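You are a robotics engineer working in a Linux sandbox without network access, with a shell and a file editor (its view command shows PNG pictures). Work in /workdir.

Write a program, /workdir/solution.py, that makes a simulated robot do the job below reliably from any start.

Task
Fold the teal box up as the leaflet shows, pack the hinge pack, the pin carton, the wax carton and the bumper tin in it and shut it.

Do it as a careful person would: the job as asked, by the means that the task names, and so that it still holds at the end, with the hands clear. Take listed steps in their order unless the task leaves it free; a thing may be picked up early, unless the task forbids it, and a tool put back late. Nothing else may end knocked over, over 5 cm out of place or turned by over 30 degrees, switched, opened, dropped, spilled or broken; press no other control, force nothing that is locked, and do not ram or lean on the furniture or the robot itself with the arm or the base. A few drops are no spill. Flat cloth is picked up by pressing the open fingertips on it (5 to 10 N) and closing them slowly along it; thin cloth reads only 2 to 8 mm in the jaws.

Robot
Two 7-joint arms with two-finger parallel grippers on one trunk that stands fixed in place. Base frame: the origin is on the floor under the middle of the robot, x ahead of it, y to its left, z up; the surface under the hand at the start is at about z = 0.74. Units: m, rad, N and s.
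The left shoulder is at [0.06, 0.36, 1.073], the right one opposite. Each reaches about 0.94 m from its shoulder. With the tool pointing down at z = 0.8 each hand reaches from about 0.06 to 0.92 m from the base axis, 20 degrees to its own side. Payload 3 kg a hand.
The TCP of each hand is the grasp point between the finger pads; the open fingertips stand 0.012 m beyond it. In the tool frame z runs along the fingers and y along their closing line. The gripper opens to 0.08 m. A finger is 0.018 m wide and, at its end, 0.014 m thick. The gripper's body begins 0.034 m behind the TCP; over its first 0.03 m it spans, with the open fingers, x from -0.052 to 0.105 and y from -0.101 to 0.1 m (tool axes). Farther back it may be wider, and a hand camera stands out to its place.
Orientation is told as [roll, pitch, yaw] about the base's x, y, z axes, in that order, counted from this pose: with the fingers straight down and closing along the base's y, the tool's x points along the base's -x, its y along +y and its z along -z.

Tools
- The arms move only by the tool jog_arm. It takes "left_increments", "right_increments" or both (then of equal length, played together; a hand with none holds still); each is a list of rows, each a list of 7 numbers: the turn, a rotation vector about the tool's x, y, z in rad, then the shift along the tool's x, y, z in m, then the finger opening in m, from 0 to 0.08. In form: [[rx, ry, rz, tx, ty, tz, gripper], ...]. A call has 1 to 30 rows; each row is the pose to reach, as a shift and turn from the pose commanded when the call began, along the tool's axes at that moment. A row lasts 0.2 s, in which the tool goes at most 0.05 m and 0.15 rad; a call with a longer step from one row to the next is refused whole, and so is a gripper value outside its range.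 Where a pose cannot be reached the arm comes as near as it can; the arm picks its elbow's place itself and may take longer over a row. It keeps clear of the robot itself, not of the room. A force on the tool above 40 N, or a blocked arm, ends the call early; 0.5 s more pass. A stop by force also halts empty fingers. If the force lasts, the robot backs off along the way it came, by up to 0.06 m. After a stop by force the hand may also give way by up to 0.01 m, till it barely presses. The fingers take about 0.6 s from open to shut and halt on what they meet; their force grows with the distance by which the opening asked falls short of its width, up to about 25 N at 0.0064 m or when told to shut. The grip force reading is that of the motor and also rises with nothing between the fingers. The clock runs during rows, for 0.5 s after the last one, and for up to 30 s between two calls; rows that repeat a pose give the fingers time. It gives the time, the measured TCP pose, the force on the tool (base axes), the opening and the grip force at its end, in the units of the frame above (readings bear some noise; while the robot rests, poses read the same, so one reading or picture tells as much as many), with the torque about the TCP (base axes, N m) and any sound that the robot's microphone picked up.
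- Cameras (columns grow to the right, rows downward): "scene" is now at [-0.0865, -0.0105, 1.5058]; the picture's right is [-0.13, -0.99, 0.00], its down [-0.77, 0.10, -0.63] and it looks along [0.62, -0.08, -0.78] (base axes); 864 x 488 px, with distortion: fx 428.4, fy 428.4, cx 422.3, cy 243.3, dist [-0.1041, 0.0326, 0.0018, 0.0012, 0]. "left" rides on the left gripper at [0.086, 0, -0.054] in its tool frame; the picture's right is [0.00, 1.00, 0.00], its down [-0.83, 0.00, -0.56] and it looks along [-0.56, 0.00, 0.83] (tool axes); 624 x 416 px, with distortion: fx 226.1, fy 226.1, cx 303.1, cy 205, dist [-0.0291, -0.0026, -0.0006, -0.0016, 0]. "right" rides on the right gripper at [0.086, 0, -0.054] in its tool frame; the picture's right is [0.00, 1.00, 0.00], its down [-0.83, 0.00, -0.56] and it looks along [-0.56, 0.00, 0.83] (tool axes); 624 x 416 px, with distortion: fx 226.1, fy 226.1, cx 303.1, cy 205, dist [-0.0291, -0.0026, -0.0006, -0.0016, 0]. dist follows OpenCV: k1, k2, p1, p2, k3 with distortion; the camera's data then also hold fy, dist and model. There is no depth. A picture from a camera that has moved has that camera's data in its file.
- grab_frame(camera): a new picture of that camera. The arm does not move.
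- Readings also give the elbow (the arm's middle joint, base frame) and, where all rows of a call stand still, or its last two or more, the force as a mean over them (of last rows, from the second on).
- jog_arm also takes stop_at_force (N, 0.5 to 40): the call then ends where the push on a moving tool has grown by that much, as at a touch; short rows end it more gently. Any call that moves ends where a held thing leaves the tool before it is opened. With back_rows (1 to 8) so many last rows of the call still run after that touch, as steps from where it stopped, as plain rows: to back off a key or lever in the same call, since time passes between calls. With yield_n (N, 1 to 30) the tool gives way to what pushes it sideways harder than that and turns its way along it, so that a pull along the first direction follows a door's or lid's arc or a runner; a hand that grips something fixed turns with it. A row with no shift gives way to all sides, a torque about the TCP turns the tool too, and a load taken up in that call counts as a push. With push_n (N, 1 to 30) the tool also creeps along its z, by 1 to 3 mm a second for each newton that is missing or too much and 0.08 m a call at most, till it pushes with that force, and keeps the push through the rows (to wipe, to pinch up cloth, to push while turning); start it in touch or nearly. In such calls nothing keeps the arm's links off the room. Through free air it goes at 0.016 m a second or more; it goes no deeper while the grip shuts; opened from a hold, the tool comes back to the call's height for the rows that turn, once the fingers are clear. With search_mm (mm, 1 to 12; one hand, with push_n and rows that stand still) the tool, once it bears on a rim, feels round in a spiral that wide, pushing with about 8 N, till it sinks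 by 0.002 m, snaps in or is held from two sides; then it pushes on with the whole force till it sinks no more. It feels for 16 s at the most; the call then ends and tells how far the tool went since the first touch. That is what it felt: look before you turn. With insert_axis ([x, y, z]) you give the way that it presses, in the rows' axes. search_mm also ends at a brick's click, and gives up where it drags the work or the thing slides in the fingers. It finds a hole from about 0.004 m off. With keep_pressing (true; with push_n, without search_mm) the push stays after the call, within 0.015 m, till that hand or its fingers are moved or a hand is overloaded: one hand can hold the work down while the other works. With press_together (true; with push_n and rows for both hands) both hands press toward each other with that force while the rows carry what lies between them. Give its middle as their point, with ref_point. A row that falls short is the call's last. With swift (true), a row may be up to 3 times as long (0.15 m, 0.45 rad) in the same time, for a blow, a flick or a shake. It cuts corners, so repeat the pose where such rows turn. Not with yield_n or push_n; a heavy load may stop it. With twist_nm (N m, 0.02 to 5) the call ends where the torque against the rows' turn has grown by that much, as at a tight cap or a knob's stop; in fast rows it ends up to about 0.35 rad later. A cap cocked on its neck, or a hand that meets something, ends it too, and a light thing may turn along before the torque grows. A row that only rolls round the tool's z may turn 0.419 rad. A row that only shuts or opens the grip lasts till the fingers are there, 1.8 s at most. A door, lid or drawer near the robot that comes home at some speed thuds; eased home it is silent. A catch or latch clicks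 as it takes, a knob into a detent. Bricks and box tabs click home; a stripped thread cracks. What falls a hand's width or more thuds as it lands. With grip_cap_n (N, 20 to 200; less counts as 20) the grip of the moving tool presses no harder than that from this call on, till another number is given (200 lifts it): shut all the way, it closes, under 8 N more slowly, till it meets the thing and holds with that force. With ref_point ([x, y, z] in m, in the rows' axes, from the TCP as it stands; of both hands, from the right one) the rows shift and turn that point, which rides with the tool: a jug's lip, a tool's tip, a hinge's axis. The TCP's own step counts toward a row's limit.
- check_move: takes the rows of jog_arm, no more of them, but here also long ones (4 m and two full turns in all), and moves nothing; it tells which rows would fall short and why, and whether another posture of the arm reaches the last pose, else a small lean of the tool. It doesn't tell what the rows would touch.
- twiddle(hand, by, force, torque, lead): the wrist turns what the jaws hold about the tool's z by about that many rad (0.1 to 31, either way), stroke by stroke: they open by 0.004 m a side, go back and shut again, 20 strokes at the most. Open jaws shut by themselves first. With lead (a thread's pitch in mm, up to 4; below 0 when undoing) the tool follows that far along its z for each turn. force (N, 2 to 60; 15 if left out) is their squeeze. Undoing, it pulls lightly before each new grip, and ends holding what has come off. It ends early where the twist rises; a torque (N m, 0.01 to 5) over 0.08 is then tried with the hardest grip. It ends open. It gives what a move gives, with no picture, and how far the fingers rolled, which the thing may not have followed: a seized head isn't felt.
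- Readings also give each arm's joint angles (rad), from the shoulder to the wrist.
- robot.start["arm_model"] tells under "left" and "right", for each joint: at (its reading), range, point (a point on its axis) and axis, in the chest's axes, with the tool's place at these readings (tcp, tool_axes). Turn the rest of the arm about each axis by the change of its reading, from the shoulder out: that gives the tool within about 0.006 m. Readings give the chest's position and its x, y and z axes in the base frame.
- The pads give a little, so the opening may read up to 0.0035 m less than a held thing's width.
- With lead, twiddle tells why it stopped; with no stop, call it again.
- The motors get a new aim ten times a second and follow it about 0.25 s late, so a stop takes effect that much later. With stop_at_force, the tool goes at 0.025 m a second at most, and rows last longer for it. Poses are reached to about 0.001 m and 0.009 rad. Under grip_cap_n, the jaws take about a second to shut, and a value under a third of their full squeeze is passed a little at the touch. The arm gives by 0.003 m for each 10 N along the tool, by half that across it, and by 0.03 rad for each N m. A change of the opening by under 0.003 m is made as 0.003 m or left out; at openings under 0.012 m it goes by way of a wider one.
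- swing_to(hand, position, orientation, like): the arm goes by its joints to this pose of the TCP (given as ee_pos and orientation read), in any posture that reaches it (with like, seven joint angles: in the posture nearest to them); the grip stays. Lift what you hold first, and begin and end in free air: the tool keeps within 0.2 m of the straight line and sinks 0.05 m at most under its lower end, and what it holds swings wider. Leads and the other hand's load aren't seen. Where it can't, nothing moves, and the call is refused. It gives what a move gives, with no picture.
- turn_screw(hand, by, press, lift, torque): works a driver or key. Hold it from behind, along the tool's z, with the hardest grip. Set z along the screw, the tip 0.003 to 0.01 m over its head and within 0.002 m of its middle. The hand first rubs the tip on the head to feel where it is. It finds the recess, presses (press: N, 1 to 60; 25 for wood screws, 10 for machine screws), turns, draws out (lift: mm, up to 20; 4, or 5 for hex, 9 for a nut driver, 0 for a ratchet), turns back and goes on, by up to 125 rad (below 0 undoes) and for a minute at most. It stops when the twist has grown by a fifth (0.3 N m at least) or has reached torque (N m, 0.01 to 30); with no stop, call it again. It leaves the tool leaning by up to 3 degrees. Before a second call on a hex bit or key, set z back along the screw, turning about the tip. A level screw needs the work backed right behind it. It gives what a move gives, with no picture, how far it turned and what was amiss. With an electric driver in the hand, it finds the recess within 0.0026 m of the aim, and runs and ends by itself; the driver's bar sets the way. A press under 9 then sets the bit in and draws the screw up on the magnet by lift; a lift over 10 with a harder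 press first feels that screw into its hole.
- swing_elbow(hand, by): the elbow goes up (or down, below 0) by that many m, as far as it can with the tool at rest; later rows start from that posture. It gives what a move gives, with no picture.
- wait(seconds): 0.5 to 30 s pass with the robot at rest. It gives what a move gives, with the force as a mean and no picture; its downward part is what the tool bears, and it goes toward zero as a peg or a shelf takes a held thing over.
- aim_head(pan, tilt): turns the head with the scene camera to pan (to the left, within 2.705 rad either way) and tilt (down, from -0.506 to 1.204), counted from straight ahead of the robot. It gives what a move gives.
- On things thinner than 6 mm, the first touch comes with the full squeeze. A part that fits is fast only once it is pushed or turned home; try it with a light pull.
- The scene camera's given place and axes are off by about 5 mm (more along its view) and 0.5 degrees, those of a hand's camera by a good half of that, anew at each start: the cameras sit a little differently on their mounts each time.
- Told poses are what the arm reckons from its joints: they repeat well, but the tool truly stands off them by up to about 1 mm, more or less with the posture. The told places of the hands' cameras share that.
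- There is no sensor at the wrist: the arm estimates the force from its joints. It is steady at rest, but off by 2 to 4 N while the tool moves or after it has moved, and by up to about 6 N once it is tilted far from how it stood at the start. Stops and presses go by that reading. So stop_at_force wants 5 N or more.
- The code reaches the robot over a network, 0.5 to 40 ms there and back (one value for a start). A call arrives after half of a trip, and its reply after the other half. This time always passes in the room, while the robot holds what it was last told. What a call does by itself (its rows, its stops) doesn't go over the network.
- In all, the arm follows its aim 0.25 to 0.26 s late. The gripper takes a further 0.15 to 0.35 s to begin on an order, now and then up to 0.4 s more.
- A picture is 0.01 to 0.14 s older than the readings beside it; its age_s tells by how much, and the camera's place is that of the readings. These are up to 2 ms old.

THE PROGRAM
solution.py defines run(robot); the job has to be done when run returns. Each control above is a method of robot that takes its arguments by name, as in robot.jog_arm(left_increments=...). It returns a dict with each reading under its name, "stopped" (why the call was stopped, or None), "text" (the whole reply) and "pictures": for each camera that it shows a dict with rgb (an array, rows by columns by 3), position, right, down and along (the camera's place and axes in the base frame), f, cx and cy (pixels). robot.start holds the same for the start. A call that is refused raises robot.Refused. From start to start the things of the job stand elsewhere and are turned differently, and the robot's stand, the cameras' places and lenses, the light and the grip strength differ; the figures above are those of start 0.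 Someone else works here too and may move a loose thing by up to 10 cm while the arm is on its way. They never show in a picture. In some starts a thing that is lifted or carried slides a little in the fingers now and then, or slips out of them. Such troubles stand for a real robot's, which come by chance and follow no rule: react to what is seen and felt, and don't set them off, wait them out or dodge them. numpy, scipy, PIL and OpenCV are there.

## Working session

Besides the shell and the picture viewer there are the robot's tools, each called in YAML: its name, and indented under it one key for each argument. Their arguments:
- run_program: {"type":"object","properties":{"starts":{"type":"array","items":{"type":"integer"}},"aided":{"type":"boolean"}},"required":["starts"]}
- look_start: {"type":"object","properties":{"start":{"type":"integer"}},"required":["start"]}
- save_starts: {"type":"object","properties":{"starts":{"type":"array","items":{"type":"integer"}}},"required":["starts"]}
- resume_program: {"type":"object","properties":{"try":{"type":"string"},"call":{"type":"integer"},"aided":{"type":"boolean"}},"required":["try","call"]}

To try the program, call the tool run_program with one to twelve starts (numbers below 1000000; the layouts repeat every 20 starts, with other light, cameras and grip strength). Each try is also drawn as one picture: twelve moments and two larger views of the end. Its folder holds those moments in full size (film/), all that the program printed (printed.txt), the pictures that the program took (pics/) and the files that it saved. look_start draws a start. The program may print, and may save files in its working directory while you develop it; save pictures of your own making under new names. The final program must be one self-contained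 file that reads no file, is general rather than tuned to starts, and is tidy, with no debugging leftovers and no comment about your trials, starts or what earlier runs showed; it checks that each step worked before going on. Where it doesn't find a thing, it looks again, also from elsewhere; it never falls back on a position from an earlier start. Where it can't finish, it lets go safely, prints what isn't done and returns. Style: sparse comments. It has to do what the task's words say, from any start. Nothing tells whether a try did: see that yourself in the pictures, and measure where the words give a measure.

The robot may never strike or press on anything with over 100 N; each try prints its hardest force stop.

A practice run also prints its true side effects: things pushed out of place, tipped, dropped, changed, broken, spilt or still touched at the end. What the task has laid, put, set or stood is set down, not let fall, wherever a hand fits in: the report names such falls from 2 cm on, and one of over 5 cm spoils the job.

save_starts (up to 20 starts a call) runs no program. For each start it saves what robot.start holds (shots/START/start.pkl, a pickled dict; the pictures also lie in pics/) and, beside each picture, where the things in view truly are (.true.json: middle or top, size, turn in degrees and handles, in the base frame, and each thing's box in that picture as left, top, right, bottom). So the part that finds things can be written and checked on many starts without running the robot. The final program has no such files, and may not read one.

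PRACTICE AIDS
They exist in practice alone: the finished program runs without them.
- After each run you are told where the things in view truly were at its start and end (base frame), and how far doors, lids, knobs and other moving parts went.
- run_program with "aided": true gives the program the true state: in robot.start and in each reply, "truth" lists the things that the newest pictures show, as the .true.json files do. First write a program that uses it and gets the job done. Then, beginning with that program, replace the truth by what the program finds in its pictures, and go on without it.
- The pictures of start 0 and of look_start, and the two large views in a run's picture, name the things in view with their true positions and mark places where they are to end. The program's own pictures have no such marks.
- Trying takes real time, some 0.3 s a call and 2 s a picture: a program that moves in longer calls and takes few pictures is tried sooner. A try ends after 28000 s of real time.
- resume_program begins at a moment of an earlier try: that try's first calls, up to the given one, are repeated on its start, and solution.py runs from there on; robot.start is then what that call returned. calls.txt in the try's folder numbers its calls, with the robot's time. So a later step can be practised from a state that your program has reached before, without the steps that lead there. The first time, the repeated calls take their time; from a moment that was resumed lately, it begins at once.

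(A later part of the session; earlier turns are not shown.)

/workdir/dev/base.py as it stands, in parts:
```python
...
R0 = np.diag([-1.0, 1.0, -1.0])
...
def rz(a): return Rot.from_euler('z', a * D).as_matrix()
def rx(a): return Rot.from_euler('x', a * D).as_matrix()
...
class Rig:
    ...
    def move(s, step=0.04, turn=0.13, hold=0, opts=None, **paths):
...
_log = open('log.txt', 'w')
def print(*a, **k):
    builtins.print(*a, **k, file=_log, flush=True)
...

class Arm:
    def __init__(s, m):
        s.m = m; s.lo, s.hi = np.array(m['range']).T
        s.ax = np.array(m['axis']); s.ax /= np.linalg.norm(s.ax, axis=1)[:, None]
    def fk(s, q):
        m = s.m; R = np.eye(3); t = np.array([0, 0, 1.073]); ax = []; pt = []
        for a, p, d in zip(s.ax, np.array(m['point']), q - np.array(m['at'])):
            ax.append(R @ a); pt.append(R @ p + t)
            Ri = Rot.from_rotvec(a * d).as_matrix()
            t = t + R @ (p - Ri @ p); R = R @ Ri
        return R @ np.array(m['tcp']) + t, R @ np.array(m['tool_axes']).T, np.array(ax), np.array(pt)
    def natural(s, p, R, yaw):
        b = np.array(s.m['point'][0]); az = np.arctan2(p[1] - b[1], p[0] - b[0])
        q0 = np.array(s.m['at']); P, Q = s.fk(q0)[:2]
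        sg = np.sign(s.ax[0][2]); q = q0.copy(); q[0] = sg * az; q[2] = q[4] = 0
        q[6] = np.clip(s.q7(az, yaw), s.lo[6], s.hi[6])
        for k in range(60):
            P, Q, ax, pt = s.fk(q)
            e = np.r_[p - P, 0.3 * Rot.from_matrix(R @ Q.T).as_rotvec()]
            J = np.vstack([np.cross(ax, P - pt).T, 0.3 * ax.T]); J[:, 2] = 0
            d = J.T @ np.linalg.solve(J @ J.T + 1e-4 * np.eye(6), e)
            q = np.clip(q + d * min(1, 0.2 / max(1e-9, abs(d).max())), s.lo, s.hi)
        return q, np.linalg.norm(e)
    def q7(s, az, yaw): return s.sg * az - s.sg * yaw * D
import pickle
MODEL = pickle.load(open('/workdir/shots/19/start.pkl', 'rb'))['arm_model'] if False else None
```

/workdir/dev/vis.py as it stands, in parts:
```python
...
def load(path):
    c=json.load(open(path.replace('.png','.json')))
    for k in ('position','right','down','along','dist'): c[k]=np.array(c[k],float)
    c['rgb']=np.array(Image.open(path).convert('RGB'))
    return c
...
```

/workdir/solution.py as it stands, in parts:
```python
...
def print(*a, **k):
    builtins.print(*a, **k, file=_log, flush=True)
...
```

```bash
cd /workdir; cat dev/kin.py; cat dev/vis.py; cat dev/sheet.py; python -c "
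import pickle
s=pickle.load(open('shots/19/start.pkl','rb'))
print(s.keys())
import pprint; pprint.pprint(s['arm_model'],width=200)
"; cat solution.py | tail -40
```

```text
import pickle, numpy as np
from scipy.spatial.transform import Rotation as Rot
S=pickle.load(open('/workdir/shots/19/start.pkl','rb')); M=S['arm_model']
R0=np.diag([-1.,1,-1]); D=np.pi/180
def rz(a): return Rot.from_euler('z',a*D).as_matrix()
def rx(a): return Rot.from_euler('x',a*D).as_matrix()
def ry(a): return Rot.from_euler('y',a*D).as_matrix()
C=np.array([0,0,1.073])
def fk(h,q):
    m=M[h]; R=np.eye(3); t=np.zeros(3); ax=[]; pt=[]
    for i in range(7):
        a=np.array(m['axis'][i]); a/=np.linalg.norm(a); p=np.array(m['point'][i])
        ax.append(R@a); pt.append(R@p+t+C)
        Ri=Rot.from_rotvec(a*(q[i]-m['at'][i])).as_matrix()
        t=t+R@(p-Ri@p); R=R@Ri
    return R@np.array(m['tcp'])+t+C, R@np.array(m['tool_axes']).T, np.array(ax), np.array(pt)
def ik(h,p,R,q,it=60,null=0.05):
    lo,hi=np.array(M[h]['range']).T; q=np.array(q,float); mid=(lo+hi)/2; w=(hi-lo)/2
    for k in range(it):
        P,Q,ax,pt=fk(h,q)
        e=np.r_[p-P,0.3*Rot.from_matrix(R@Q.T).as_rotvec()]
        J=np.vstack([np.cross(ax,P-pt).T,0.3*ax.T])
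        Ji=J.T@np.linalg.inv(J@J.T+1e-4*np.eye(6))
        x=(q-mid)/w
        d=Ji@e-(np.eye(7)-Ji@J)@(null*(x**7*3+0.3*x*np.array([0,0,1,0,0,0,0])))*(k<it-8)
        q=np.clip(q+d*min(1,0.2/max(1e-9,abs(d).max())),lo,hi)
    return q,np.linalg.norm(e),np.minimum(q-lo,hi-q)
def path(h,poses,q=None):
    q=np.array(M[h]['at'] if q is None else q); p0,Q0=fk(h,q)[:2]
    for p,R in poses:
        p=np.array(p,float); w=Rot.from_matrix(Q0.T@R).as_rotvec(); worst=0
        for t in np.linspace(0,1,7)[1:]:
            q,e,m=ik(h,p0+t*(p-p0),Q0@Rot.from_rotvec(t*w).as_matrix(),q,25); worst=max(worst,e)
        p0,Q0=p,R
    return q,worst,m
def rep(tag,h,poses,q=None):
    q,e,m=path(h,poses,q); pt=fk(h,q)[3]
    print(f'{tag:28s} err {e:.3f} margin {m.min():.2f}(j{m.argmin()+1}) q',np.round(q,2),'elbow',np.round(pt[3],2),'wrist',np.round(pt[4],2))
    return q
import json, numpy as np, cv2
from PIL import Image
def load(path):
    c=json.load(open(path.replace('.png','.json')))
    for k in ('position','right','down','along','dist'): c[k]=np.array(c[k],float)
    c['rgb']=np.array(Image.open(path).convert('RGB'))
    return c
def project(c,P):
    d=np.asarray(P,float)-c['position']
    z=d@c['along']; x=d@c['right']/z; y=d@c['down']/z
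    k1,k2,p1,p2,k3=c['dist']; r2=x*x+y*y; k=1+k1*r2+k2*r2*r2+k3*r2**3
    u=(x*k+2*p1*x*y+p2*(r2+2*x*x))*c['f']+c['cx']; v=(y*k+p1*(r2+2*y*y)+2*p2*x*y)*c['fy']+c['cy']
    bad=(z<0.01)|(r2>3.5)
    return np.stack([np.where(bad,-1e4,u),np.where(bad,-1e4,v)],-1)
def rect(c,cx,cy,yaw,z,ur,vr,res):
    u=np.arange(ur[0],ur[1],res); v=np.arange(vr[0],vr[1],res)
    V,U=np.meshgrid(v,u)
    P=np.stack([cx+np.cos(yaw)*U-np.sin(yaw)*V,cy+np.sin(yaw)*U+np.cos(yaw)*V,np.full_like(U,z)],-1)
    m=project(c,P).astype(np.float32)
    return cv2.remap(c['rgb'],m[...,0],m[...,1],cv2.INTER_CUBIC)
import sys,glob,os
from PIL import Image, ImageDraw
run=sys.argv[1]
run=sorted(glob.glob(f'/workdir/runs/{run}*'))[0]
sel=sys.argv[2] if len(sys.argv)>2 else ''
cols=int(sys.argv[3]) if len(sys.argv)>3 else 3
fs=sorted(glob.glob(run+'/pics/*.png'))
fs=[f for f in fs if not os.path.basename(f).startswith('000')]
if sel and sel!='all':
    if ':' in sel:
        a,b=sel.split(':'); fs=fs[int(a) if a else None:int(b) if b else None]
    else:
        fs=[f for f in fs if any(k in os.path.basename(f) for k in sel.split(','))]
w=min(1872//cols,936); h=w*2//3
W=Image.new('RGB',(w*cols,h*((len(fs)+cols-1)//cols)))
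for i,f in enumerate(fs):
    im=Image.open(f).convert('RGB')
    if 'scene' in f: im=im.crop((222,110,642,390))
    else: im=im.rotate(180)
    im=im.resize((w,h),Image.LANCZOS).point(lambda x:int(255*(x/255)**0.7))
    ImageDraw.Draw(im).text((4,4),os.path.basename(f),fill=(255,0,0))
    W.paste(im,((i%cols)*w,(i//cols)*h))
W.save('/tmp/s.png'); print(len(fs))
dict_keys(['stopped', 'text', 'clock', 'left_ee_pos', 'left_orientation', 'left_force', 'left_ft_torque', 'left_grip_width', 'left_finger_force', 'left_joint angles', 'left_elbow', 'right_ee_pos', 'right_orientation', 'right_force', 'right_ft_torque', 'right_grip_width', 'right_finger_force', 'right_joint angles', 'right_elbow', 'chest position', 'chest axes', 'head pan, tilt', 'pictures', 'arm_model'])
{'left': {'at': [0.20769, 0.09285, 0.1227, 2.10731, -0.01326, 0.94056, 0.33755],
          'axis': [[0.0, 0.0, -1.0], [0.2062, 0.9785, 0.0], [-0.0908, 0.0191, -0.9957], [0.3239, 0.946, -0.0114], [-0.763, 0.2683, 0.5881], [0.3313, 0.9435, -0.0006], [-0.0013, 0.0011, 1.0]],
          'point': [[0.06, 0.36, 0.0], [0.06, 0.36, 0.0], [0.0887, 0.354, 0.3146], [0.1664, 0.3273, 0.307], [0.5055, 0.2092, 0.1479], [0.5055, 0.2092, 0.1479], [0.5887, 0.18, 0.0411]],
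          'range': [[-2.86234, 2.86234], [-1.72788, 1.72788], [-2.86234, 2.86234], [0.10472, 3.03687], [-2.86234, 2.86234], [-0.57596, 3.12414], [-3.64774, 2.07694]],
          'slides': [False, False, False, False, False, False, False],
          'tcp': [0.5888, 0.1799, -0.0589],
          'tool_axes': [[-1.0, 0.0002, -0.0013], [0.0002, 1.0, -0.0011], [0.0013, -0.0011, -1.0]]},
 'right': {'at': [0.09495, 0.0761, 0.02897, 2.06176, -0.00244, 1.00426, 0.12584],
           'axis': [[0.0, 0.0, 1.0], [-0.0948, 0.9955, 0.0], [0.0756, 0.0072, 0.9971], [-0.1235, 0.9923, 0.0022], [0.837, 0.1054, -0.537], [-0.1248, 0.9922, 0.0002], [-0.0004, 0.0001, -1.0]],
           'point': [[0.06, -0.36, 0.0], [0.06, -0.36, 0.0], [0.0839, -0.3577, 0.3151], [0.1655, -0.3475, 0.3088], [0.5309, -0.3018, 0.1722], [0.5309, -0.3018, 0.1722], [0.6182, -0.2908, 0.0652]],
           'range': [[-2.86234, 2.86234], [-1.72788, 1.72788], [-2.86234, 2.86234], [0.10472, 3.03687], [-2.86234, 2.86234], [-0.57596, 3.12414], [-3.64774, 2.07694]],
           'slides': [False, False, False, False, False, False, False],
           'tcp': [0.6181, -0.2908, -0.0348],
           'tool_axes': [[-1.0, 0.0006, 0.0004], [0.0006, 1.0, 0.0001], [-0.0004, 0.0001, -1.0]]}}
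    at = g.at; e = np.array([0, -0.088, 0])
    def tray(t): return at(e + rx(t) @ (tip - e) + [0, 0, 0.003 * min(1, t / 10)], rx(t))
    def K(t, th): return e + rx(t) @ (np.array([0, 0.0865, 0.0015]) - e) + 0.2121 * unit(th)
    g.move(left=[at((0, 0.36, 0.36), I, 0.08)])
    g.move(right=[tray(t) for t in np.linspace(0, 45, 8)]); angles(g, 'right', LW)
    g.move(left=[behind(g, K(45, 42), 42, 20, -0.06, off=0.025), behind(g, K(45, 42), 42, 20, 0.025, off=0.025)]); g.show('behind'); angles(g, 'left', LW)
    S = np.linspace(0, 1, 16)
    g.move(left=[behind(g, K(45 - 45 * t, 42 + 50 * t), 42 + 50 * t, 20 + 45 * t) for t in S], right=[tray(45 - 45 * t) for t in S]); g.show('up')
    g.r.wait(seconds=8); angles(g, 'left', LW); g.peek()
    g.move(left=[behind(g, K(0, th), th, th - 27) for th in np.linspace(90, 50, 8)] + [behind(g, K(0, 50), 50, 23, -0.06, off=0.01)]); angles(g, 'left', LW)

def tip_back(g, tip, top=90, hold=8):
    at = g.at; e = np.array([0, 0.0865, 0.0015])
    def tray(t): return at(e + rx(-t) @ (tip - e) + [0, 0, 0.001 * min(1, t / 10)], rx(-t))
    for t0 in range(0, top, 15):
        g.move(right=[tray(t) for t in np.linspace(t0, t0 + 15, 4)[1:]]); g.show('t%d' % (t0 + 15)); print(g.last['right_ft_torque']); angles(g, 'right', LW + ['front wall', 'left back ear', 'right back ear', 'right side'])
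    g.r.wait(seconds=hold); g.peek()
    g.move(right=[tray(t) for t in np.linspace(top, 0, 19)]); angles(g, 'right', LW)

def vee(g, th, phi, a=0.02, c=0.02, u=0):
    K = corner(th)
    b = K - a * unit(th) + 0.0015 * unit(th - 90); f = K + c * unit(th + phi) + 0.0015 * unit(th + phi - 90)
    e = b - f
    return g.at((b + f) / 2 + [u, 0, 0], rx(np.degrees(np.arctan2(e[2], e[1]))), np.linalg.norm(e))

def run(robot):
    g = Rig(robot); g.moved = ['right']; g.grip['left'] = 0.0252; g.grip['right'] = 0.035
    g.B = rz(0); g.o = np.array([0.478, -0.207, 0.74]); at = g.at
    g.T['teal box'] = dict(centre=[0.476, -0.204, 0.741], yaw=0, tilt=0)
    for th, a, c in ((148, 0.022, 0.016), (154, 0.024, 0.013), (160, 0.026, 0.01), (166, 0.026, 0.007), (171, 0.026, 0.004)):
        if not g.move(left=[vee(g, th, 105, a, c)], step=0.008): return
        g.show(str(th)); angles(g, 'left', LW)
    g.peek()
    g.move(left=[behind(g, corner(171), 171, 85, 0.026, gap=x) for x in np.arange(0.035, 0.056, 0.005)], hold=1); g.show('unvee'); angles(g, 'left', LW)
    for th in (175, 178, 180, 182):
        if not g.move(left=[behind(g, corner(th), th, 85, 0.026, gap=0.055)], step=0.003): return
        g.show(str(th)); angles(g, 'left', LW)
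    g.r.wait(seconds=8)
    g.move(left=[behind(g, corner(170), 170, 85, 0.026, gap=0.055)], step=0.004); g.show('off'); angles(g, 'left', LW)
    g.r.wait(seconds=10); g.peek()
```

View /workdir/start0/pics/000_scene.png

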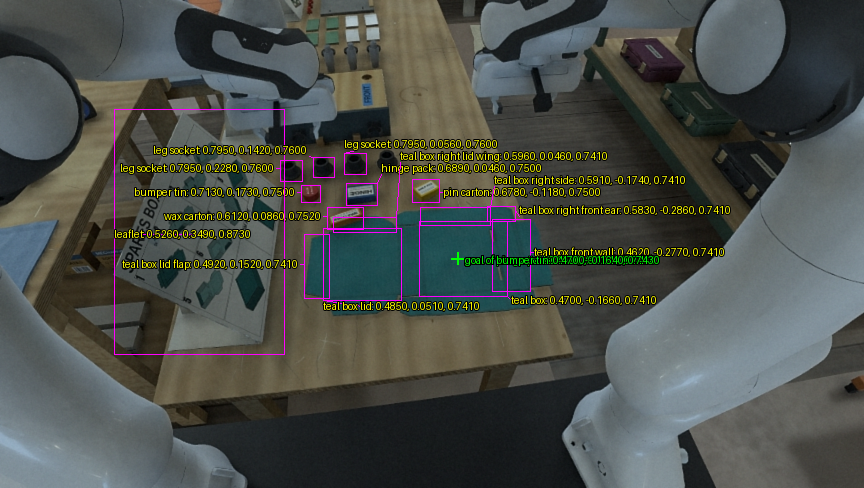

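```bash
cd /workdir; ls pics | head; ls runs; ls runs/003*/pics runs/004*/pics; ls /tmp/*.png; cat runs/038*/log.txt | tail -12; tail -5 runs/038*/calls.txt; python - <<'E'
import json
t=json.load(open('shots/19/pics/000_scene.true.json'))
for x in t['things']:
    print({k:v for k,v in x.items() if k!='box'})
E
```

```text
002_start3
003_start0
004_start19
005_start19
006_start19
007_start19
008_start19
009_start19
010_start19
011_start19
012_start19
013_start19
014_start19
015_start19
016_start19
017_start19
018_start19
019_start19
020_start19
021_start19
022_start19
023_start19
024_start19
025_start19
026_start19
027_start19
028_start19
029_start19
030_start19
031_start19
032_start19
033_start19
034_start19
035_start19
036_start19
037_start19
038_start19
039_start19
040_start19
041_start19
042_start19
043_start19
044_start19
045_start19
046_start19
047_start19
048_start19
runs/003_start0/pics:
000_left.json
000_left.png
000_right.json
000_right.png
000_scene.json
000_scene.png
004_right.json
004_right.png
006_right.json
006_right.png
008_right.json
008_right.png
010_right.json
010_right.png
013_right.json
013_right.png
015_right.json
015_right.png
018_right.json
018_right.png
020_right.json
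020_right.png

runs/004_start19/pics:
000_left.json
000_left.png
000_right.json
000_right.png
000_scene.json
000_scene.png
012_left.json
012_left.png
013_right.json
013_right.png
022_left.json
022_left.png
024_left.json
024_left.png
026_left.json
026_left.png
029_left.json
029_left.png
031_left.json
031_left.png
033_left.json
033_left.png
036_left.json
036_left.png
038_left.json
038_left.png
040_left.json
040_left.png
043_left.json
043_left.png
045_left.json
045_left.png
048_left.json
048_left.png
049_scene.json
049_scene.png
/tmp/all0.png
/tmp/all1.png
/tmp/l004.png
/tmp/l006.png
/tmp/l008.png
/tmp/l010.png
/tmp/l013.png
/tmp/l015.png
/tmp/l018.png
/tmp/l020.png
/tmp/rect.png
/tmp/s.png
       [0.474, -0.205, 0.742] 0.0 0 {'front wall': 89.5, 'wall top': 82.7, 'inner wall': 96.4, 'left side': 88.8, 'right side': 88.8}
shut t=300.3 | r p=[ 30.9 -82.9  18.2] e=[0.5 0.3 4.2] r=0.4 F=[-3.5, -1.7, 16.1] g=0.0094/36.8 
       [0.475, -0.204, 0.742] 0.0 0 {'front wall': 89.7, 'wall top': 85.3, 'inner wall': 95.3, 'left side': 89.0, 'right side': 89.0}
ajar t=302.1 | r p=[ 30.9 -82.8  18.2] e=[0.5 0.4 4.2] r=0.4 F=[0.7, 0.0, 1.0] g=0.0123/0.0 
       [0.475, -0.204, 0.742] 0.0 0 {'front wall': 89.4, 'wall top': 85.4, 'inner wall': 93.8, 'left side': 89.0, 'right side': 89.0}
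ajar t=303.5 | r p=[ 30.9 -82.8  18.2] e=[0.5 0.4 4.2] r=0.4 F=[0.7, -0.1, 0.8] g=0.0163/0.0 
       [0.475, -0.204, 0.742] 0.0 0 {'front wall': 89.4, 'wall top': 85.4, 'inner wall': 93.8, 'left side': 89.0, 'right side': 89.0}
open t=305.1 | r p=[ 30.9 -82.8  18.2] e=[0.5 0.4 4.2] r=0.4 F=[0.8, -0.1, 0.9] g=0.0303/0.0 
       [0.475, -0.204, 0.742] 0.0 0 {'front wall': 89.4, 'wall top': 85.4, 'inner wall': 93.8, 'left side': 89.0, 'right side': 89.0}
up t=306.5 | r p=[ 30.2 -82.5  24.4] e=[-0.2  0.7 -1.6] r=0.1 F=[0.5, -0.6, 0.3] g=0.0303/0.1 
       [0.475, -0.204, 0.742] 0.0 0 {'front wall': 89.4, 'wall top': 85.4, 'inner wall': 93.8, 'left side': 89.0, 'right side': 89.0}
   truth [([0.475, -0.204, 0.742], 0.0, 0)] {'front wall': 89.4, 'inner wall': 93.8, 'wall top': 85.4, 'right side': 89.0, 'left side': 89.0, 'right back ear': 79.1, 'left back ear': 79.2}
176 305.1 s jog_arm
177 305.1 s grab_frame
178 306.5 s jog_arm
179 306.5 s grab_frame
180 306.6 s grab_frame
{'name': 'teal box', 'centre': [0.463, -0.129, 0.741], 'size': [0.193, 0.173, 0.003], 'yaw': 2.0, 'tilt': 0, 'foot_top_z': [0.74, 0.743]}
{'name': 'hinge pack', 'centre': [0.762, -0.076, 0.75], 'size': [0.072, 0.046, 0.021], 'yaw': -93.0, 'tilt': 0, 'foot_top_z': [0.74, 0.761]}
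{'name': 'teal box inside', 'top': [0.463, -0.127, 0.743], 'size': [0.166, 0.136], 'yaw': 2.0}
{'name': 'pin carton', 'centre': [0.67, 0.16, 0.75], 'size': [0.056, 0.038, 0.02], 'yaw': -141.0, 'tilt': 0, 'foot_top_z': [0.74, 0.76]}
{'name': 'wax carton', 'centre': [0.761, 0.145, 0.749], 'size': [0.078, 0.028, 0.018], 'yaw': -106.0, 'tilt': 0, 'foot_top_z': [0.74, 0.758]}
{'name': 'bumper tin', 'centre': [0.653, -0.069, 0.75], 'size': [0.044, 0.044, 0.02], 'yaw': -151.0, 'tilt': 0, 'foot_top_z': [0.74, 0.76]}
{'name': 'leaflet', 'centre': [0.504, 0.347, 0.873], 'size': [0.42, 0.193, 0.265], 'yaw': 2.0, 'tilt': 0, 'foot_top_z': [0.74, 1.005]}
{'name': 'teal box right lid wing', 'centre': [0.565, 0.096, 0.741], 'handles': [[0.579, 0.108, 0.741]], 'moves': 'turns', 'axis': [0.04, -1.0, 0.0], 'pivot': [0.546, 0.092, 0.741], 'now': 0.0, 'shut_open': [90.0, 0.0]}
{'name': 'teal box right front ear', 'centre': [0.588, -0.236, 0.741], 'handles': [[0.585, -0.259, 0.741]], 'moves': 'turns', 'axis': [-1.0, -0.04, 0.0], 'pivot': [0.588, -0.207, 0.741], 'now': -0.0, 'shut_open': [90.0, 0.0]}
{'name': 'teal box lid flap', 'centre': [0.451, 0.19, 0.741], 'handles': [[0.45, 0.203, 0.741]], 'moves': 'turns', 'axis': [1.0, 0.04, 0.0], 'pivot': [0.451, 0.17, 0.741], 'now': 0.0, 'shut_open': [90.0, 0.0]}
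{'name': 'teal box lid', 'centre': [0.455, 0.089, 0.741], 'moves': 'turns', 'axis': [1.0, 0.04, 0.0], 'pivot': [0.458, 0.007, 0.741], 'now': 0.0, 'shut_open': [90.0, 0.0]}
{'name': 'teal box inner wall', 'centre': [0.47, -0.295, 0.741], 'handles': [[0.47, -0.311, 0.741]], 'moves': 'turns', 'axis': [-1.0, -0.04, 0.0], 'pivot': [0.469, -0.271, 0.741], 'now': -0.0, 'shut_open': [90.0, 0.0]}
{'name': 'teal box wall top', 'centre': [0.469, -0.268, 0.741], 'moves': 'turns', 'axis': [-1.0, -0.04, 0.0], 'pivot': [0.468, -0.264, 0.741], 'now': -0.0, 'shut_open': [90.0, 0.0]}
{'name': 'teal box right back ear', 'centre': [0.58, -0.013, 0.741], 'handles': [[0.575, 0.008, 0.741]], 'moves': 'turns', 'axis': [1.0, 0.04, 0.0], 'pivot': [0.581, -0.041, 0.741], 'now': 0.0, 'shut_open': [90.0, 0.0]}
{'name': 'teal box front wall', 'centre': [0.467, -0.24, 0.741], 'moves': 'turns', 'axis': [-1.0, -0.04, 0.0], 'pivot': [0.466, -0.215, 0.741], 'now': -0.0, 'shut_open': [90.0, 0.0]}
{'name': 'teal box right side', 'centre': [0.584, -0.124, 0.741], 'moves': 'turns', 'axis': [0.04, -1.0, 0.0], 'pivot': [0.559, -0.125, 0.741], 'now': 0.0, 'shut_open': [90.0, 0.0]}
```

```bash
cd /workdir; python - <<'E'
from PIL import Image
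ims=[Image.open(f'/tmp/l{n}.png') for n in ('004','006','008','010','013','015','018','020')]
print([i.size for i in ims])
W=Image.new('RGB',(1872,832))
for i,im in enumerate(ims[:8]):
    W.paste(im.resize((468,312)),((i%4)*468,(i//4)*416))
W.save('/tmp/s.png')
E
```

```text
[(1560, 1040), (1560, 1040), (1560, 1040), (1560, 1040), (1560, 1040), (1560, 1040), (1560, 1040), (1560, 1040)]
```

View /tmp/s.png

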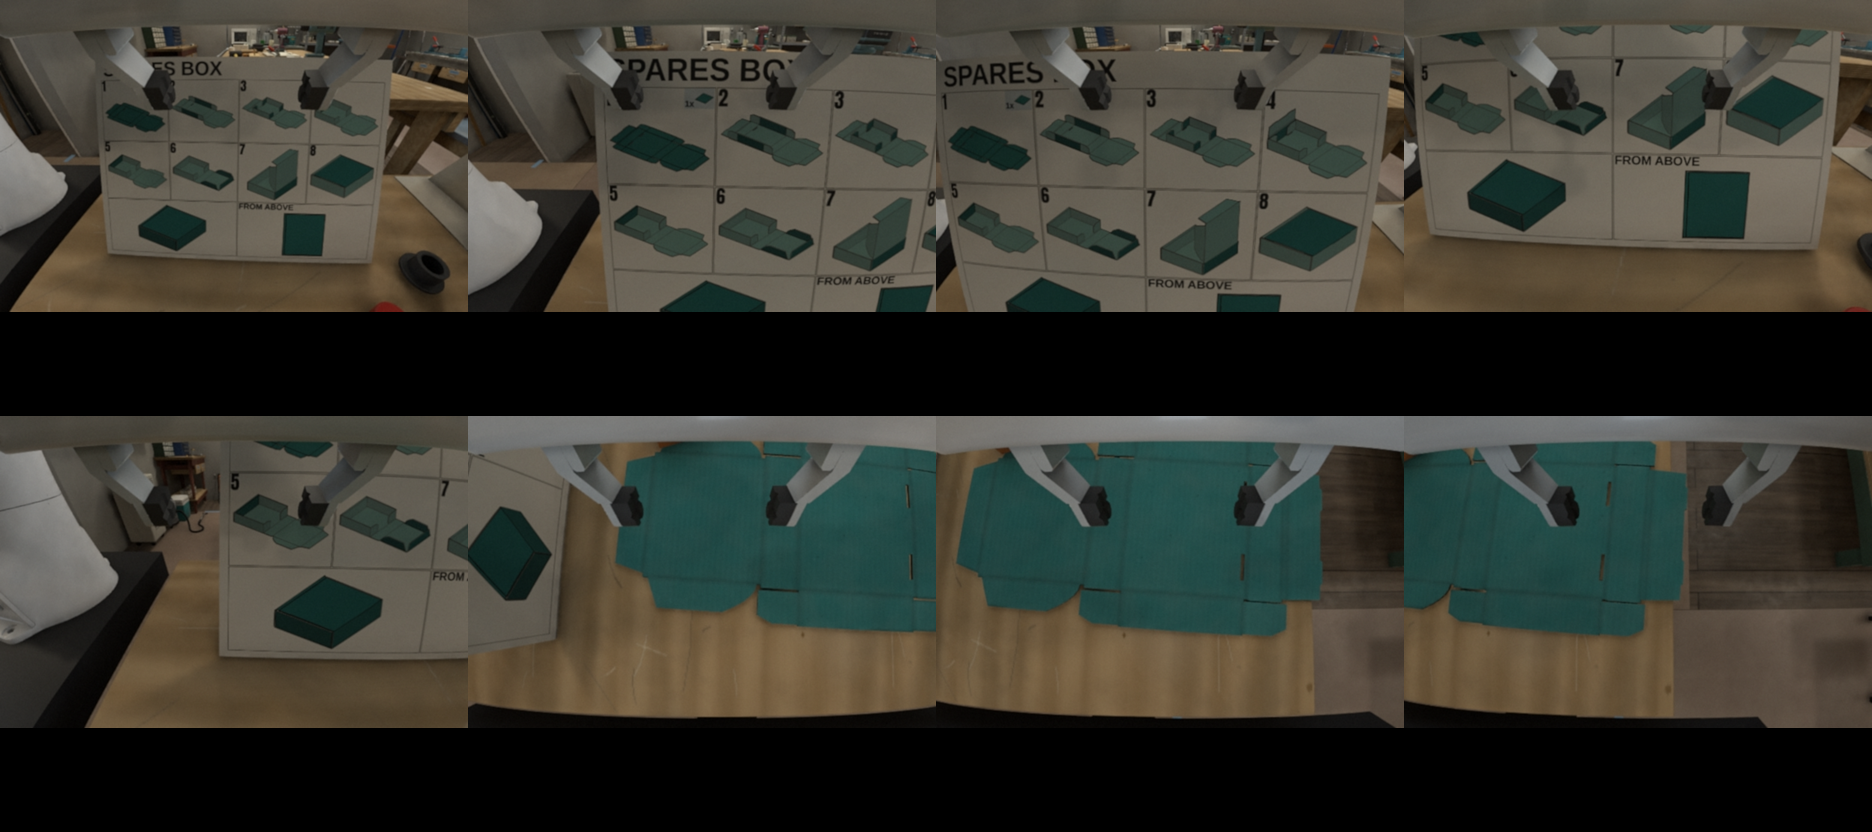

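```bash
cd /workdir; for r in 043 044 045 046 047 048; do echo == $r; head -3 runs/$r*/calls.txt | cut -c1-150; grep -v "^ *truth" runs/$r*/log.txt | cut -c1-210 | tail -8; done; tail -1 runs/048*/log.txt; grep -n "fold\|clamp\|lid wing" runs/039*/log.txt | cut -c1-200
```

```text
== 043
1 1.3 s aim_head
2 3.6 s jog_arm
3 7.2 s jog_arm
90 t=498.0 | l p=[  1.5  63.2 225.9] e=[ 1.5  1.1 -0.5] r=0.4 F=[0.8, 0.5, -1.4] g=0.08/0.1 
       [0.477, -0.204, 0.744] 0.0 2 {'left lid wing': 85.5, 'right lid wing': 91.3, 'lid flap': 96.3, 'lid': 14.3}
100 t=499.1 | l p=[  1.4  35.2 221.6] e=[ 1.4  0.7 -0.5] r=0.3 F=[-0.2, -0.2, -1.2] g=0.08/0.1 
       [0.477, -0.204, 0.745] 0.0 2 {'left lid wing': 85.5, 'right lid wing': 91.3, 'lid flap': 96.3, 'lid': 15.6}
110 t=500.1 | l p=[  1.4   9.2 212.7] e=[ 1.4  1.4 -0.6] r=0.4 F=[0.2, 0.8, 0.3] g=0.08/0.0 
       [0.477, -0.204, 0.745] 0.0 2 {'left lid wing': 85.5, 'right lid wing': 91.3, 'lid flap': 96.3, 'lid': 17.3}
120 t=501.1 | l p=[  1.8 -16.6 198.8] e=[ 1.8  0.6 -1.3] r=0.3 F=[0.6, 0.9, 0.6] g=0.08/0.0 
       [0.477, -0.204, 0.747] 0.0 3 {'left lid wing': 85.5, 'right lid wing': 91.3, 'lid flap': 96.3, 'lid': 27.1}
== 044
1 1.3 s aim_head
2 3.6 s jog_arm
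3 7.2 s jog_arm
vee t=504.2 | l p=[ -0.2   5.1 189.1] e=[-0.2  0.4  0.6] r=0.2 F=[-0.1, 0.2, 0.2] g=0.0252/0.6 
       [0.477, -0.206, 0.742] 0.0 1 {'left lid wing': 85.5, 'lid flap': 118.4, 'lid': 28.1, 'back wall': 90.5}
       [0.477, -0.21, 0.741] 0.0 0 {'left lid wing': 85.5, 'right lid wing': 91.3, 'lid flap': 118.1, 'lid': 27.3, 'back wall': 90.5}
128 t=507.9 | l p=[ -0.1 -13.9 176.3] e=[-0.1 -0.1  0.4] r=0.1 F=[-0.6, 1.4, 1.7] g=0.0252/0.5 
       [0.478, -0.21, 0.741] 0.0 0 {'left lid wing': 85.5, 'right lid wing': 91.3, 'lid flap': 120.5, 'lid': 35.6, 'back wall': 90.5}
136 t=510.1 | l p=[  0.2 -30.6 161.3] e=[ 0.2 -0.3  0.5] r=0.3 F=[0.5, 1.2, 2.8] g=0.0254/1.4 
       [0.477, -0.209, 0.741] 0.0 0 {'left lid wing': 85.5, 'right lid wing': 91.3, 'lid flap': 119.5, 'lid': 44.2, 'back wall': 90.5}
SHORT left [0.     0.014  0.0177] 0.12681873093942114 ['left hand out of reach, approached as far as the arm can: row 1 (row 1: the arm would meet the other arm; short by 0.007 m and 0.035 rad)']
== 045
1 1.3 s aim_head
2 3.6 s jog_arm
3 7.2 s jog_arm
180 t=517.9 | l p=[  0.1 -37.1 148.6] e=[0. 0. 0.] r=0.0 F=[-0.2, -0.6, 2.4] g=0.0504/0.8 ['left hand out of reach, approached as far as the arm can: row 1 (row 1: the arm would meet the other arm; short by 0.0
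       [0.477, -0.214, 0.741] 0.0 0 {'left lid wing': 85.5, 'right lid wing': 91.3, 'lid flap': 103.9, 'lid': 44.4, 'back wall': 90.3}
SHORT left [0.0001 0.0381 0.0801] 0.13468695109076612 ['left hand out of reach, approached as far as the arm can: row 2 (row 2: the arm would meet the other arm; short by 0.006 m and 0.017 rad)']
182 t=518.9 | l p=[  0.1 -37.1 148.6] e=[0. 0. 0.] r=0.0 F=[-0.2, -0.5, 2.5] g=0.0504/1.7 ['left hand out of reach, approached as far as the arm can: row 2 (row 2: the arm would meet the other arm; short by 0.0
       [0.477, -0.214, 0.741] 0.0 0 {'left lid wing': 85.5, 'right lid wing': 91.3, 'lid flap': 103.9, 'lid': 44.4, 'back wall': 90.3}
SHORT left [0.0001 0.0446 0.069 ] 0.1661139063452782 ['left hand out of reach, approached as far as the arm can: row 1 (row 1: the arm would meet the other arm; short by 0.004 m and 0.0 rad)']
off t=528.2 | l p=[  0.1 -37.1 148.6] e=[0. 0. 0.] r=0.0 F=[-0.4, -0.5, 2.2] g=0.0504/1.4 ['left hand out of reach, approached as far as the arm can: row 1 (row 1: the arm would meet the other arm; short by 0.0
       [0.477, -0.214, 0.741] 0.0 0 {'left lid wing': 85.5, 'right lid wing': 91.3, 'lid flap': 103.9, 'lid': 44.5, 'back wall': 90.3}
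== 046
1 1.3 s aim_head
2 3.6 s jog_arm
3 7.2 s jog_arm
[0.3309, -0.306, 1.2479] [0.254, 0.2078, 1.288]
       [0.477, -0.21, 0.741] 0.0 0 {'left lid wing': 85.5, 'right lid wing': 91.3, 'lid flap': 118.4, 'lid': 27.3, 'back wall': 90.5}
[0.309, -0.2552, 1.2563] [0.2541, 0.208, 1.287]
128 t=510.5 | l p=[  0.4 -13.6 175.4] e=[ 0.4  0.2 -0.5] r=0.2 F=[-0.3, 1.3, 1.1] g=0.0252/0.9 
       [0.478, -0.21, 0.741] 0.0 0 {'left lid wing': 85.5, 'right lid wing': 91.3, 'lid flap': 120.2, 'lid': 36.3, 'back wall': 90.5}
SHORT left [0.0008 0.0051 0.0045] 0.04573429616373614 ['left hand out of reach, approached as far as the arm can: row 3 (row 3: the arm would meet the other arm; short by 0.007 m and 0.035 rad)']
== 047
1 1.3 s aim_head
2 3.6 s jog_arm
3 7.2 s jog_arm
[0.103, -0.3892, 1.3953] [0.2541, 0.208, 1.287]
128 t=512.8 | l p=[  0.7 -13.4 175.9] e=[0.7 0.4 0. ] r=0.1 F=[-0.6, 0.9, 1.1] g=0.0252/1.1 
       [0.478, -0.21, 0.741] 0.0 0 {'left lid wing': 85.5, 'right lid wing': 91.3, 'lid flap': 120.4, 'lid': 35.9, 'back wall': 90.5}
136 t=514.0 | l p=[  0.1 -30.6 160.6] e=[ 0.1 -0.3 -0.2] r=0.2 F=[-1.4, 1.8, 0.9] g=0.0254/1.5 
       [0.478, -0.21, 0.741] 0.0 0 {'left lid wing': 85.5, 'right lid wing': 91.3, 'lid flap': 120.2, 'lid': 44.4, 'back wall': 90.5}
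144 t=515.1 | l p=[  0.8 -44.1 143. ] e=[ 0.8  0.5 -0.6] r=0.3 F=[1.5, 0.9, 1.0] g=0.0254/1.0 
       [0.478, -0.209, 0.741] 0.0 0 {'left lid wing': 86.8, 'right lid wing': 91.3, 'lid flap': 119.6, 'lid': 53.0, 'back wall': 90.5}
SHORT left [0.0004 0.0061 0.009 ] 0.0659280355774384 ['left hand out of reach, approached as far as the arm can: row 2 (row 2: the arm is stretched; short by 0.004 m and 0.017 rad)']
== 048
1 1.3 s aim_head
2 3.6 s jog_arm
3 7.2 s jog_arm
178 t=524.8 | l p=[ -0.8 -76.9  70.9] e=[-0.8 -0.2 -0.3] r=0.3 F=[-0.1, 0.0, 1.1] g=0.0554/0.0 
       [0.478, -0.213, 0.741] -1.0 0 {'left lid wing': 87.7, 'right lid wing': 91.3, 'lid flap': 96.4, 'lid': 88.3, 'back wall': 90.5}
180 t=525.8 | l p=[ -1.  -77.8  66.7] e=[-1.  -1.   0.2] r=0.3 F=[-0.4, 0.4, 1.7] g=0.0553/0.1 
       [0.477, -0.214, 0.741] -1.0 0 {'left lid wing': 87.8, 'right lid wing': 91.3, 'lid flap': 96.3, 'lid': 90.3, 'back wall': 90.4}
182 t=526.8 | l p=[ -1.  -77.5  63.1] e=[-1.  -0.7  1.4] r=0.3 F=[-0.2, 1.4, 4.4] g=0.0554/0.0 
       [0.477, -0.214, 0.741] -1.0 0 {'left lid wing': 87.9, 'right lid wing': 91.3, 'lid flap': 96.3, 'lid': 91.9, 'back wall': 90.5}
off t=537.5 | l p=[ -0.4 -75.7  90. ] e=[-0.4 -1.2 -0.2] r=0.3 F=[0.2, 0.0, -0.7] g=0.0553/0.1 
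       [0.478, -0.214, 0.741] -1.0 0 {'left lid wing': 87.7, 'right lid wing': 91.2, 'lid flap': 96.3, 'lid': 83.6, 'back wall': 86.6}
   truth [([0.478, -0.214, 0.741], -1.0, 0)] {'lid flap': 96.3, 'wall top': 86.4, 'inner wall': 92.7, 'front wall': 89.4, 'lid': 83.7, 'left front ear': 89.6, 'right lid wing': 91.2, 'left lid wing': 87.7, 'right side': 89.4, 'left side': 89.4, 'back wall': 86.6}
4:       [0.502, -0.203, 0.938] 0.0 41 {'left lid wing': 0.1, 'lid': -0.7, 'back wall': -1.8}
5:clamp t=322.3 | l p=[-75.7 229.7 272.4] e=[ 0.3 -0.3  0.5] r=0.5 F=[-2.9, -0.6, 1.5] g=0.0029/37.0 
6:       [0.5, -0.203, 0.936] 0.0 40 {'left lid wing': 0.2, 'lid flap': 0.1, 'lid': 4.3, 'back wall': -3.4}
7:folded t=325.6 | l p=[-32.6 229.3 280.7] e=[ 0.4 -0.7  1.3] r=0.3 F=[2.7, 0.7, 1.0] g=0.0029/37.2 | r p=[ 72.2 -82.3 275.8] e=[ 0.   0.7 -0.2] r=0.4 F=[-0.3, 0.8, -2.4] g=0.0094/36.8 
8:       [0.517, -0.203, 0.997] 0.0 2 {'left lid wing': 119.5, 'right lid wing': 0.2, 'lid flap': 0.1, 'lid': 4.1, 'back wall': -2.5}
9:   truth [([0.517, -0.203, 0.997], 0.0, 2)] {'left lid wing': 119.5, 'front wall': 89.5, 'inner wall': 94.2, 'wall top': 86.3, 'lid': 4.1, 'right side': 89.0, 'left back ear': 79.1, 'back wall': -2.
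10:       [0.517, -0.203, 0.998] 0.0 1 {'left lid wing': 66.2, 'lid flap': 0.1, 'lid': -1.3, 'back wall': -2.6}
12:       [0.436, -0.203, 0.919] 0.0 55 {'right lid wing': 0.2, 'lid flap': 0.1, 'lid': -1.4, 'back wall': -2.7}
13:clamp t=344.5 | l p=[ 39.5 229.9 278.1] e=[-0.  -0.1  0.2] r=0.4 F=[1.2, 0.5, -0.3] g=0.0029/37.1 
14:       [0.437, -0.203, 0.919] 0.0 54 {'right lid wing': 0.0, 'lid flap': 0.1, 'lid': 3.0, 'back wall': -1.9}
15:folded t=347.9 | l p=[ -0.9 229.4 276.5] e=[ 1.  -0.6  0.5] r=0.8 F=[-2.3, -0.9, 1.3] g=0.0029/36.5 | r p=[-45.9 -82.6 265. ] e=[-0.1  0.4  0.2] r=0.5 F=[0.1, 0.8, -2.1] g=0.0094/37.5 
16:       [0.403, -0.203, 0.981] 0.0 10 {'right lid wing': 119.0, 'lid flap': 0.1, 'lid': 3.0, 'back wall': -1.8}
17:   truth [([0.403, -0.203, 0.981], 0.0, 10)] {'right lid wing': 119.0, 'front wall': 89.5, 'inner wall': 93.5, 'wall top': 87.0, 'lid': 3.0, 'right side': 89.0, 'right back ear': 79.1, 'back wall':
18:       [0.403, -0.203, 0.981] 0.0 10 {'right lid wing': 66.2, 'lid flap': 0.1, 'lid': -1.2, 'back wall': -2.6}
20:       [0.477, -0.2, 0.888] 0.0 39 {'left lid wing': 66.0, 'lid flap': 0.1, 'lid': -2.9, 'back wall': -3.5}
21:clamp t=366.6 | l p=[  0.7 265.9 351.9] e=[ 0.7 -0.1  0. ] r=0.4 F=[1.3, -0.5, -0.1] g=0.0029/36.8 
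22:       [0.476, -0.2, 0.888] 0.0 39 {'left lid wing': 66.0, 'right lid wing': 66.1, 'lid flap': 2.9, 'lid': -0.6, 'back wall': -1.4}
23:folded t=369.8 | l p=[  1.3 222.9 360.9] e=[ 1.3 -0.1  1.5] r=0.8 F=[-2.1, 4.8, 0.4] g=0.0029/36.8 | r p=[  29.9 -141.8  361.4] e=[-0.1 -0.2  1.4] r=0.6 F=[2.4, -3.2, -1.0] g=0.0094/37.4 
24:       [0.476, -0.262, 1.082] 0.0 2 {'left lid wing': 66.0, 'right lid wing': 66.1, 'lid flap': 122.2, 'lid': 1.4, 'back wall': -2.1}
25:   truth [([0.476, -0.262, 1.082], 0.0, 2)] {'lid flap': 122.2, 'front wall': 89.5, 'inner wall': 93.6, 'wall top': 86.9, 'lid': 1.4, 'right side': 89.0, 'left lid wing': 66.0, 'right lid wing': 66
26:       [0.476, -0.262, 1.083] 0.0 1 {'left lid wing': 66.0, 'lid flap': 67.6, 'lid': -0.4}
```

```bash
cd /workdir; python - <<'E'
s=open('dev/base.py').read()
s=s[:s.index('class Arm:')]
import pickle
M=pickle.load(open('shots/19/start.pkl','rb'))['arm_model']
s+='MODEL = '+repr(M)+'''

class Arm:
    def __init__(s, m):
        s.m = m; s.lo, s.hi = np.array(m['range']).T
        s.ax = np.array(m['axis']); s.ax /= np.linalg.norm(s.ax, axis=1)[:, None]
    def fk(s, q):
        m = s.m; R = np.eye(3); t = np.array([0, 0, 1.073]); ax = []; pt = []
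        for a, p, d in zip(s.ax, np.array(m['point']), q - np.array(m['at'])):
            ax.append(R @ a); pt.append(R @ p + t)
            Ri = Rot.from_rotvec(a * d).as_matrix()
            t = t + R @ (p - Ri @ p); R = R @ Ri
        return R @ np.array(m['tcp']) + t, R @ np.array(m['tool_axes']).T, np.array(ax), np.array(pt)
    def natural(s, p, R):
        b = np.array(s.m['point'][0]); az = np.arctan2(p[1] - b[1], p[0] - b[0]); best = None
        for q7 in (-2.6, -0.8, 1.0):
            q = np.array([np.sign(s.ax[0][2]) * az, 0.3, 0, 2.0, 0, 1.0, q7])
            for k in range(50):
                P, Q, ax, pt = s.fk(q)
                e = np.r_[p - P, 0.3 * Rot.from_matrix(R @ Q.T).as_rotvec()]
                if np.linalg.norm(e) < 1e-4: break
                J = np.vstack([np.cross(ax, P - pt).T, 0.3 * ax.T]); J[:, 2] = 0
                d = J.T @ np.linalg.solve(J @ J.T + 1e-4 * np.eye(6), e)
                q = np.clip(q + d * min(1, 0.3 / max(1e-9, abs(d).max())), s.lo, s.hi)
            m = np.minimum(q - s.lo, s.hi - q).min() - 50 * np.linalg.norm(e)
            if best is None or m > best[1]: best = (q, m)
        return best
ARM = {h: Arm(MODEL[h]) for h in MODEL}
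def swing(g, h, pose):
    p, R, gr = pose
    q, m = ARM[h].natural(p, R)
    g.last = g.r.swing_to(hand=h, position=[float(x) for x in p], orientation=[float(x) for x in Rot.from_matrix(R @ R0).as_euler('xyz')], like=[float(x) for x in q])
    g.cmd[h] = (np.array(p), R); g.moved = [h]
    print('swing', h, np.round(q, 2), round(m, 2), g.last[h + '_joint angles'], g.last['stopped'])
    if gr is not None and abs(gr - g.grip[h]) > 1e-4: g.move(**{h: [(None, None, gr)]})
'''
open('dev/base.py','w').write(s)
E
cd /tmp && python - <<'E'
exec(open('/workdir/dev/base.py').read().replace("def print(","def print_(") )
import time
for h,p,R in [('left',(0.63,0.16,0.99),np.eye(3)),('right',(0.43,-0.62,0.95),np.eye(3)),('left',(0.33,0.0,0.86),rx(-30)@rz(-90)),('left',(0.52,0.0,0.82),rx(-30)@rz(-90)),('right',(0.33,-0.2,0.86),rx(30)@rz(90)),('right',(0.52,-0.2,0.82),rx(30)@rz(90)),('right',(0.5,-0.1,0.76),rz(180)),('left',(0.5,-0.1,0.76),rz(180))]:
    t=time.time(); q,m=ARM[h].natural(np.array(p),R@R0); print(h,p,np.round(q,2),round(m,2),round(time.time()-t,2))
E
cd /workdir; cat runs/042*/log.txt | cut -c1-200 | tail -22; grep -n "crease\|pin" runs/040*/log.txt | cut -c1-160 | tail -5
```

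```text
left (0.63, 0.16, 0.99) [0.34 0.25 0.   1.96 0.   0.93 0.34] 1.08 0.01
right (0.43, -0.62, 0.95) [-0.61 -0.1   0.    2.53 -0.    0.71 -0.61] 0.51 0.0
left (0.33, 0.0, 0.86) [ 0.99  0.12  0.    2.59  1.62  0.28 -2.14] 0.45 0.01
left (0.52, 0.0, 0.82) [ 0.65  0.48  0.    2.15  1.2   0.44 -2.02] 0.88 0.01
right (0.33, -0.2, 0.86) [ 0.49 -0.19  0.    2.97  1.36  0.47 -2.36] 0.07 0.01
right (0.52, -0.2, 0.82) [ 0.27  0.32  0.    2.4   1.12  0.56 -2.32] 0.64 0.01
right (0.5, -0.1, 0.76) [ 0.53  0.51  0.    2.32  0.    0.31 -2.61] 0.72 0.01
left (0.5, -0.1, 0.76) [ 0.81  0.75  0.    1.84  0.    0.56 -2.33] 0.98 0.01
t15 t=462.3 | r p=[ 30.3 -73.3  61.4] e=[ 0.3 -0.3 -0.9] r=0.4 F=[-0.4, -0.9, 1.2] g=0.0094/36.9 
[0.44, -0.09, -0.13]
       [0.477, -0.2, 0.766] 0.0 13 {'lid': 5.0, 'back wall': 8.4, 'front wall': 90.4, 'left back ear': 79.1, 'right back ear': 79.1, 'right side': 89.1}
t30 t=463.6 | r p=[ 29.7 -51.8 101.1] e=[-0.3  0.2 -0.4] r=0.4 F=[0.8, -0.2, 1.4] g=0.0094/37.0 
[0.49, -0.29, -0.09]
       [0.477, -0.189, 0.789] 0.0 27 {'lid': 9.1, 'back wall': 18.0, 'front wall': 90.5, 'left back ear': 79.1, 'right back ear': 79.1, 'right side': 89.1}
t45 t=464.8 | r p=[ 29.8 -22.5 134.1] e=[-0.2 -0.8  0.1] r=1.0 F=[-0.9, -3.2, 4.2] g=0.0101/37.4 
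[0.89, -0.13, 0.06]
       [0.477, -0.171, 0.81] 0.0 38 {'right lid wing': 91.3, 'back wall': 20.1, 'front wall': 90.5, 'left back ear': 79.6, 'right back ear': 79.6, 'right side': 89.1}
t60 t=466.0 | r p=[ 30.4  15.4 158.9] e=[ 0.4 -0.6  1.4] r=1.4 F=[0.3, -2.7, 9.8] g=0.0117/36.8 
[1.3, -0.16, -0.03]
       [0.477, -0.145, 0.827] 0.0 48 {'right lid wing': 91.3, 'back wall': 23.2, 'front wall': 90.5, 'left back ear': 80.6, 'right back ear': 80.6, 'right side': 89.0}
t75 t=467.2 | r p=[ 29.9  59.  170.4] e=[-0.1  0.4 -0.1] r=0.6 F=[-1.1, 1.8, 2.7] g=0.0114/36.9 
[0.52, -0.14, 0.15]
       [0.477, -0.124, 0.828] 0.0 65 {'right lid wing': 91.3, 'back wall': 54.5, 'front wall': 90.5, 'left back ear': 86.7, 'right back ear': 86.7, 'right side': 89.1}
t90 t=468.4 | r p=[ 29.5 103.6 171.7] e=[-0.5  0.6 -0.3] r=0.4 F=[-1.7, 0.5, 3.7] g=0.0104/36.9 
[0.49, -0.12, 0.08]
       [0.477, -0.108, 0.828] 0.0 84 {'right lid wing': 91.3, 'back wall': 83.8, 'front wall': 90.5, 'left back ear': 89.1, 'right back ear': 89.1, 'right side': 89.1}
   truth [([0.477, -0.113, 0.828], 0.0, 87)] {'front wall': 90.5, 'inner wall': 94.7, 'right front ear': 90.0, 'wall top': 85.9, 'right side': 89.1, 'left side': 89.1, 'right back ear': 89.4, 'back wa
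       [0.478, -0.204, 0.741] 0.0 0 {'lid': 5.9, 'back wall': 35.6}
   truth [([0.478, -0.204, 0.741], 0.0, 0)] {'front wall': 89.6, 'inner wall': 95.6, 'right front ear': 89.6, 'wall top': 85.0, 'right side': 89.1, 'left side': 89.1, 'right back ear': 84.4, 'back wal
25:pin t=436.4 | l p=[ 79.3 217.2  27.9] e=[-0.5 -2.8  3.3] r=0.6 F=[-1.8, 2.0, 8.2] g=0.0797/0.2 
27:crease t=437.9 | l p=[ 70.7 217.4  29.2] e=[ 0.8 -2.6  3.3] r=0.7 F=[3.2, -0.5, 8.2] g=0.0631/0.0 
29:crease t=439.5 | l p=[ 61.6 217.1  29.5] e=[ 1.1 -2.9  4.1] r=0.3 F=[3.7, -1.2, 7.8] g=0.0478/0.0 
31:crease t=441.1 | l p=[ 54.7 217.1  26.4] e=[ 1.5 -2.9  4.2] r=0.5 F=[2.8, -0.8, 8.6] g=0.0319/0.8 
33:crease t=442.5 | l p=[ 48.8 217.3  23.8] e=[ 1.1 -2.7  4.1] r=0.4 F=[3.7, -0.8, 9.4] g=0.02/0.1 
```

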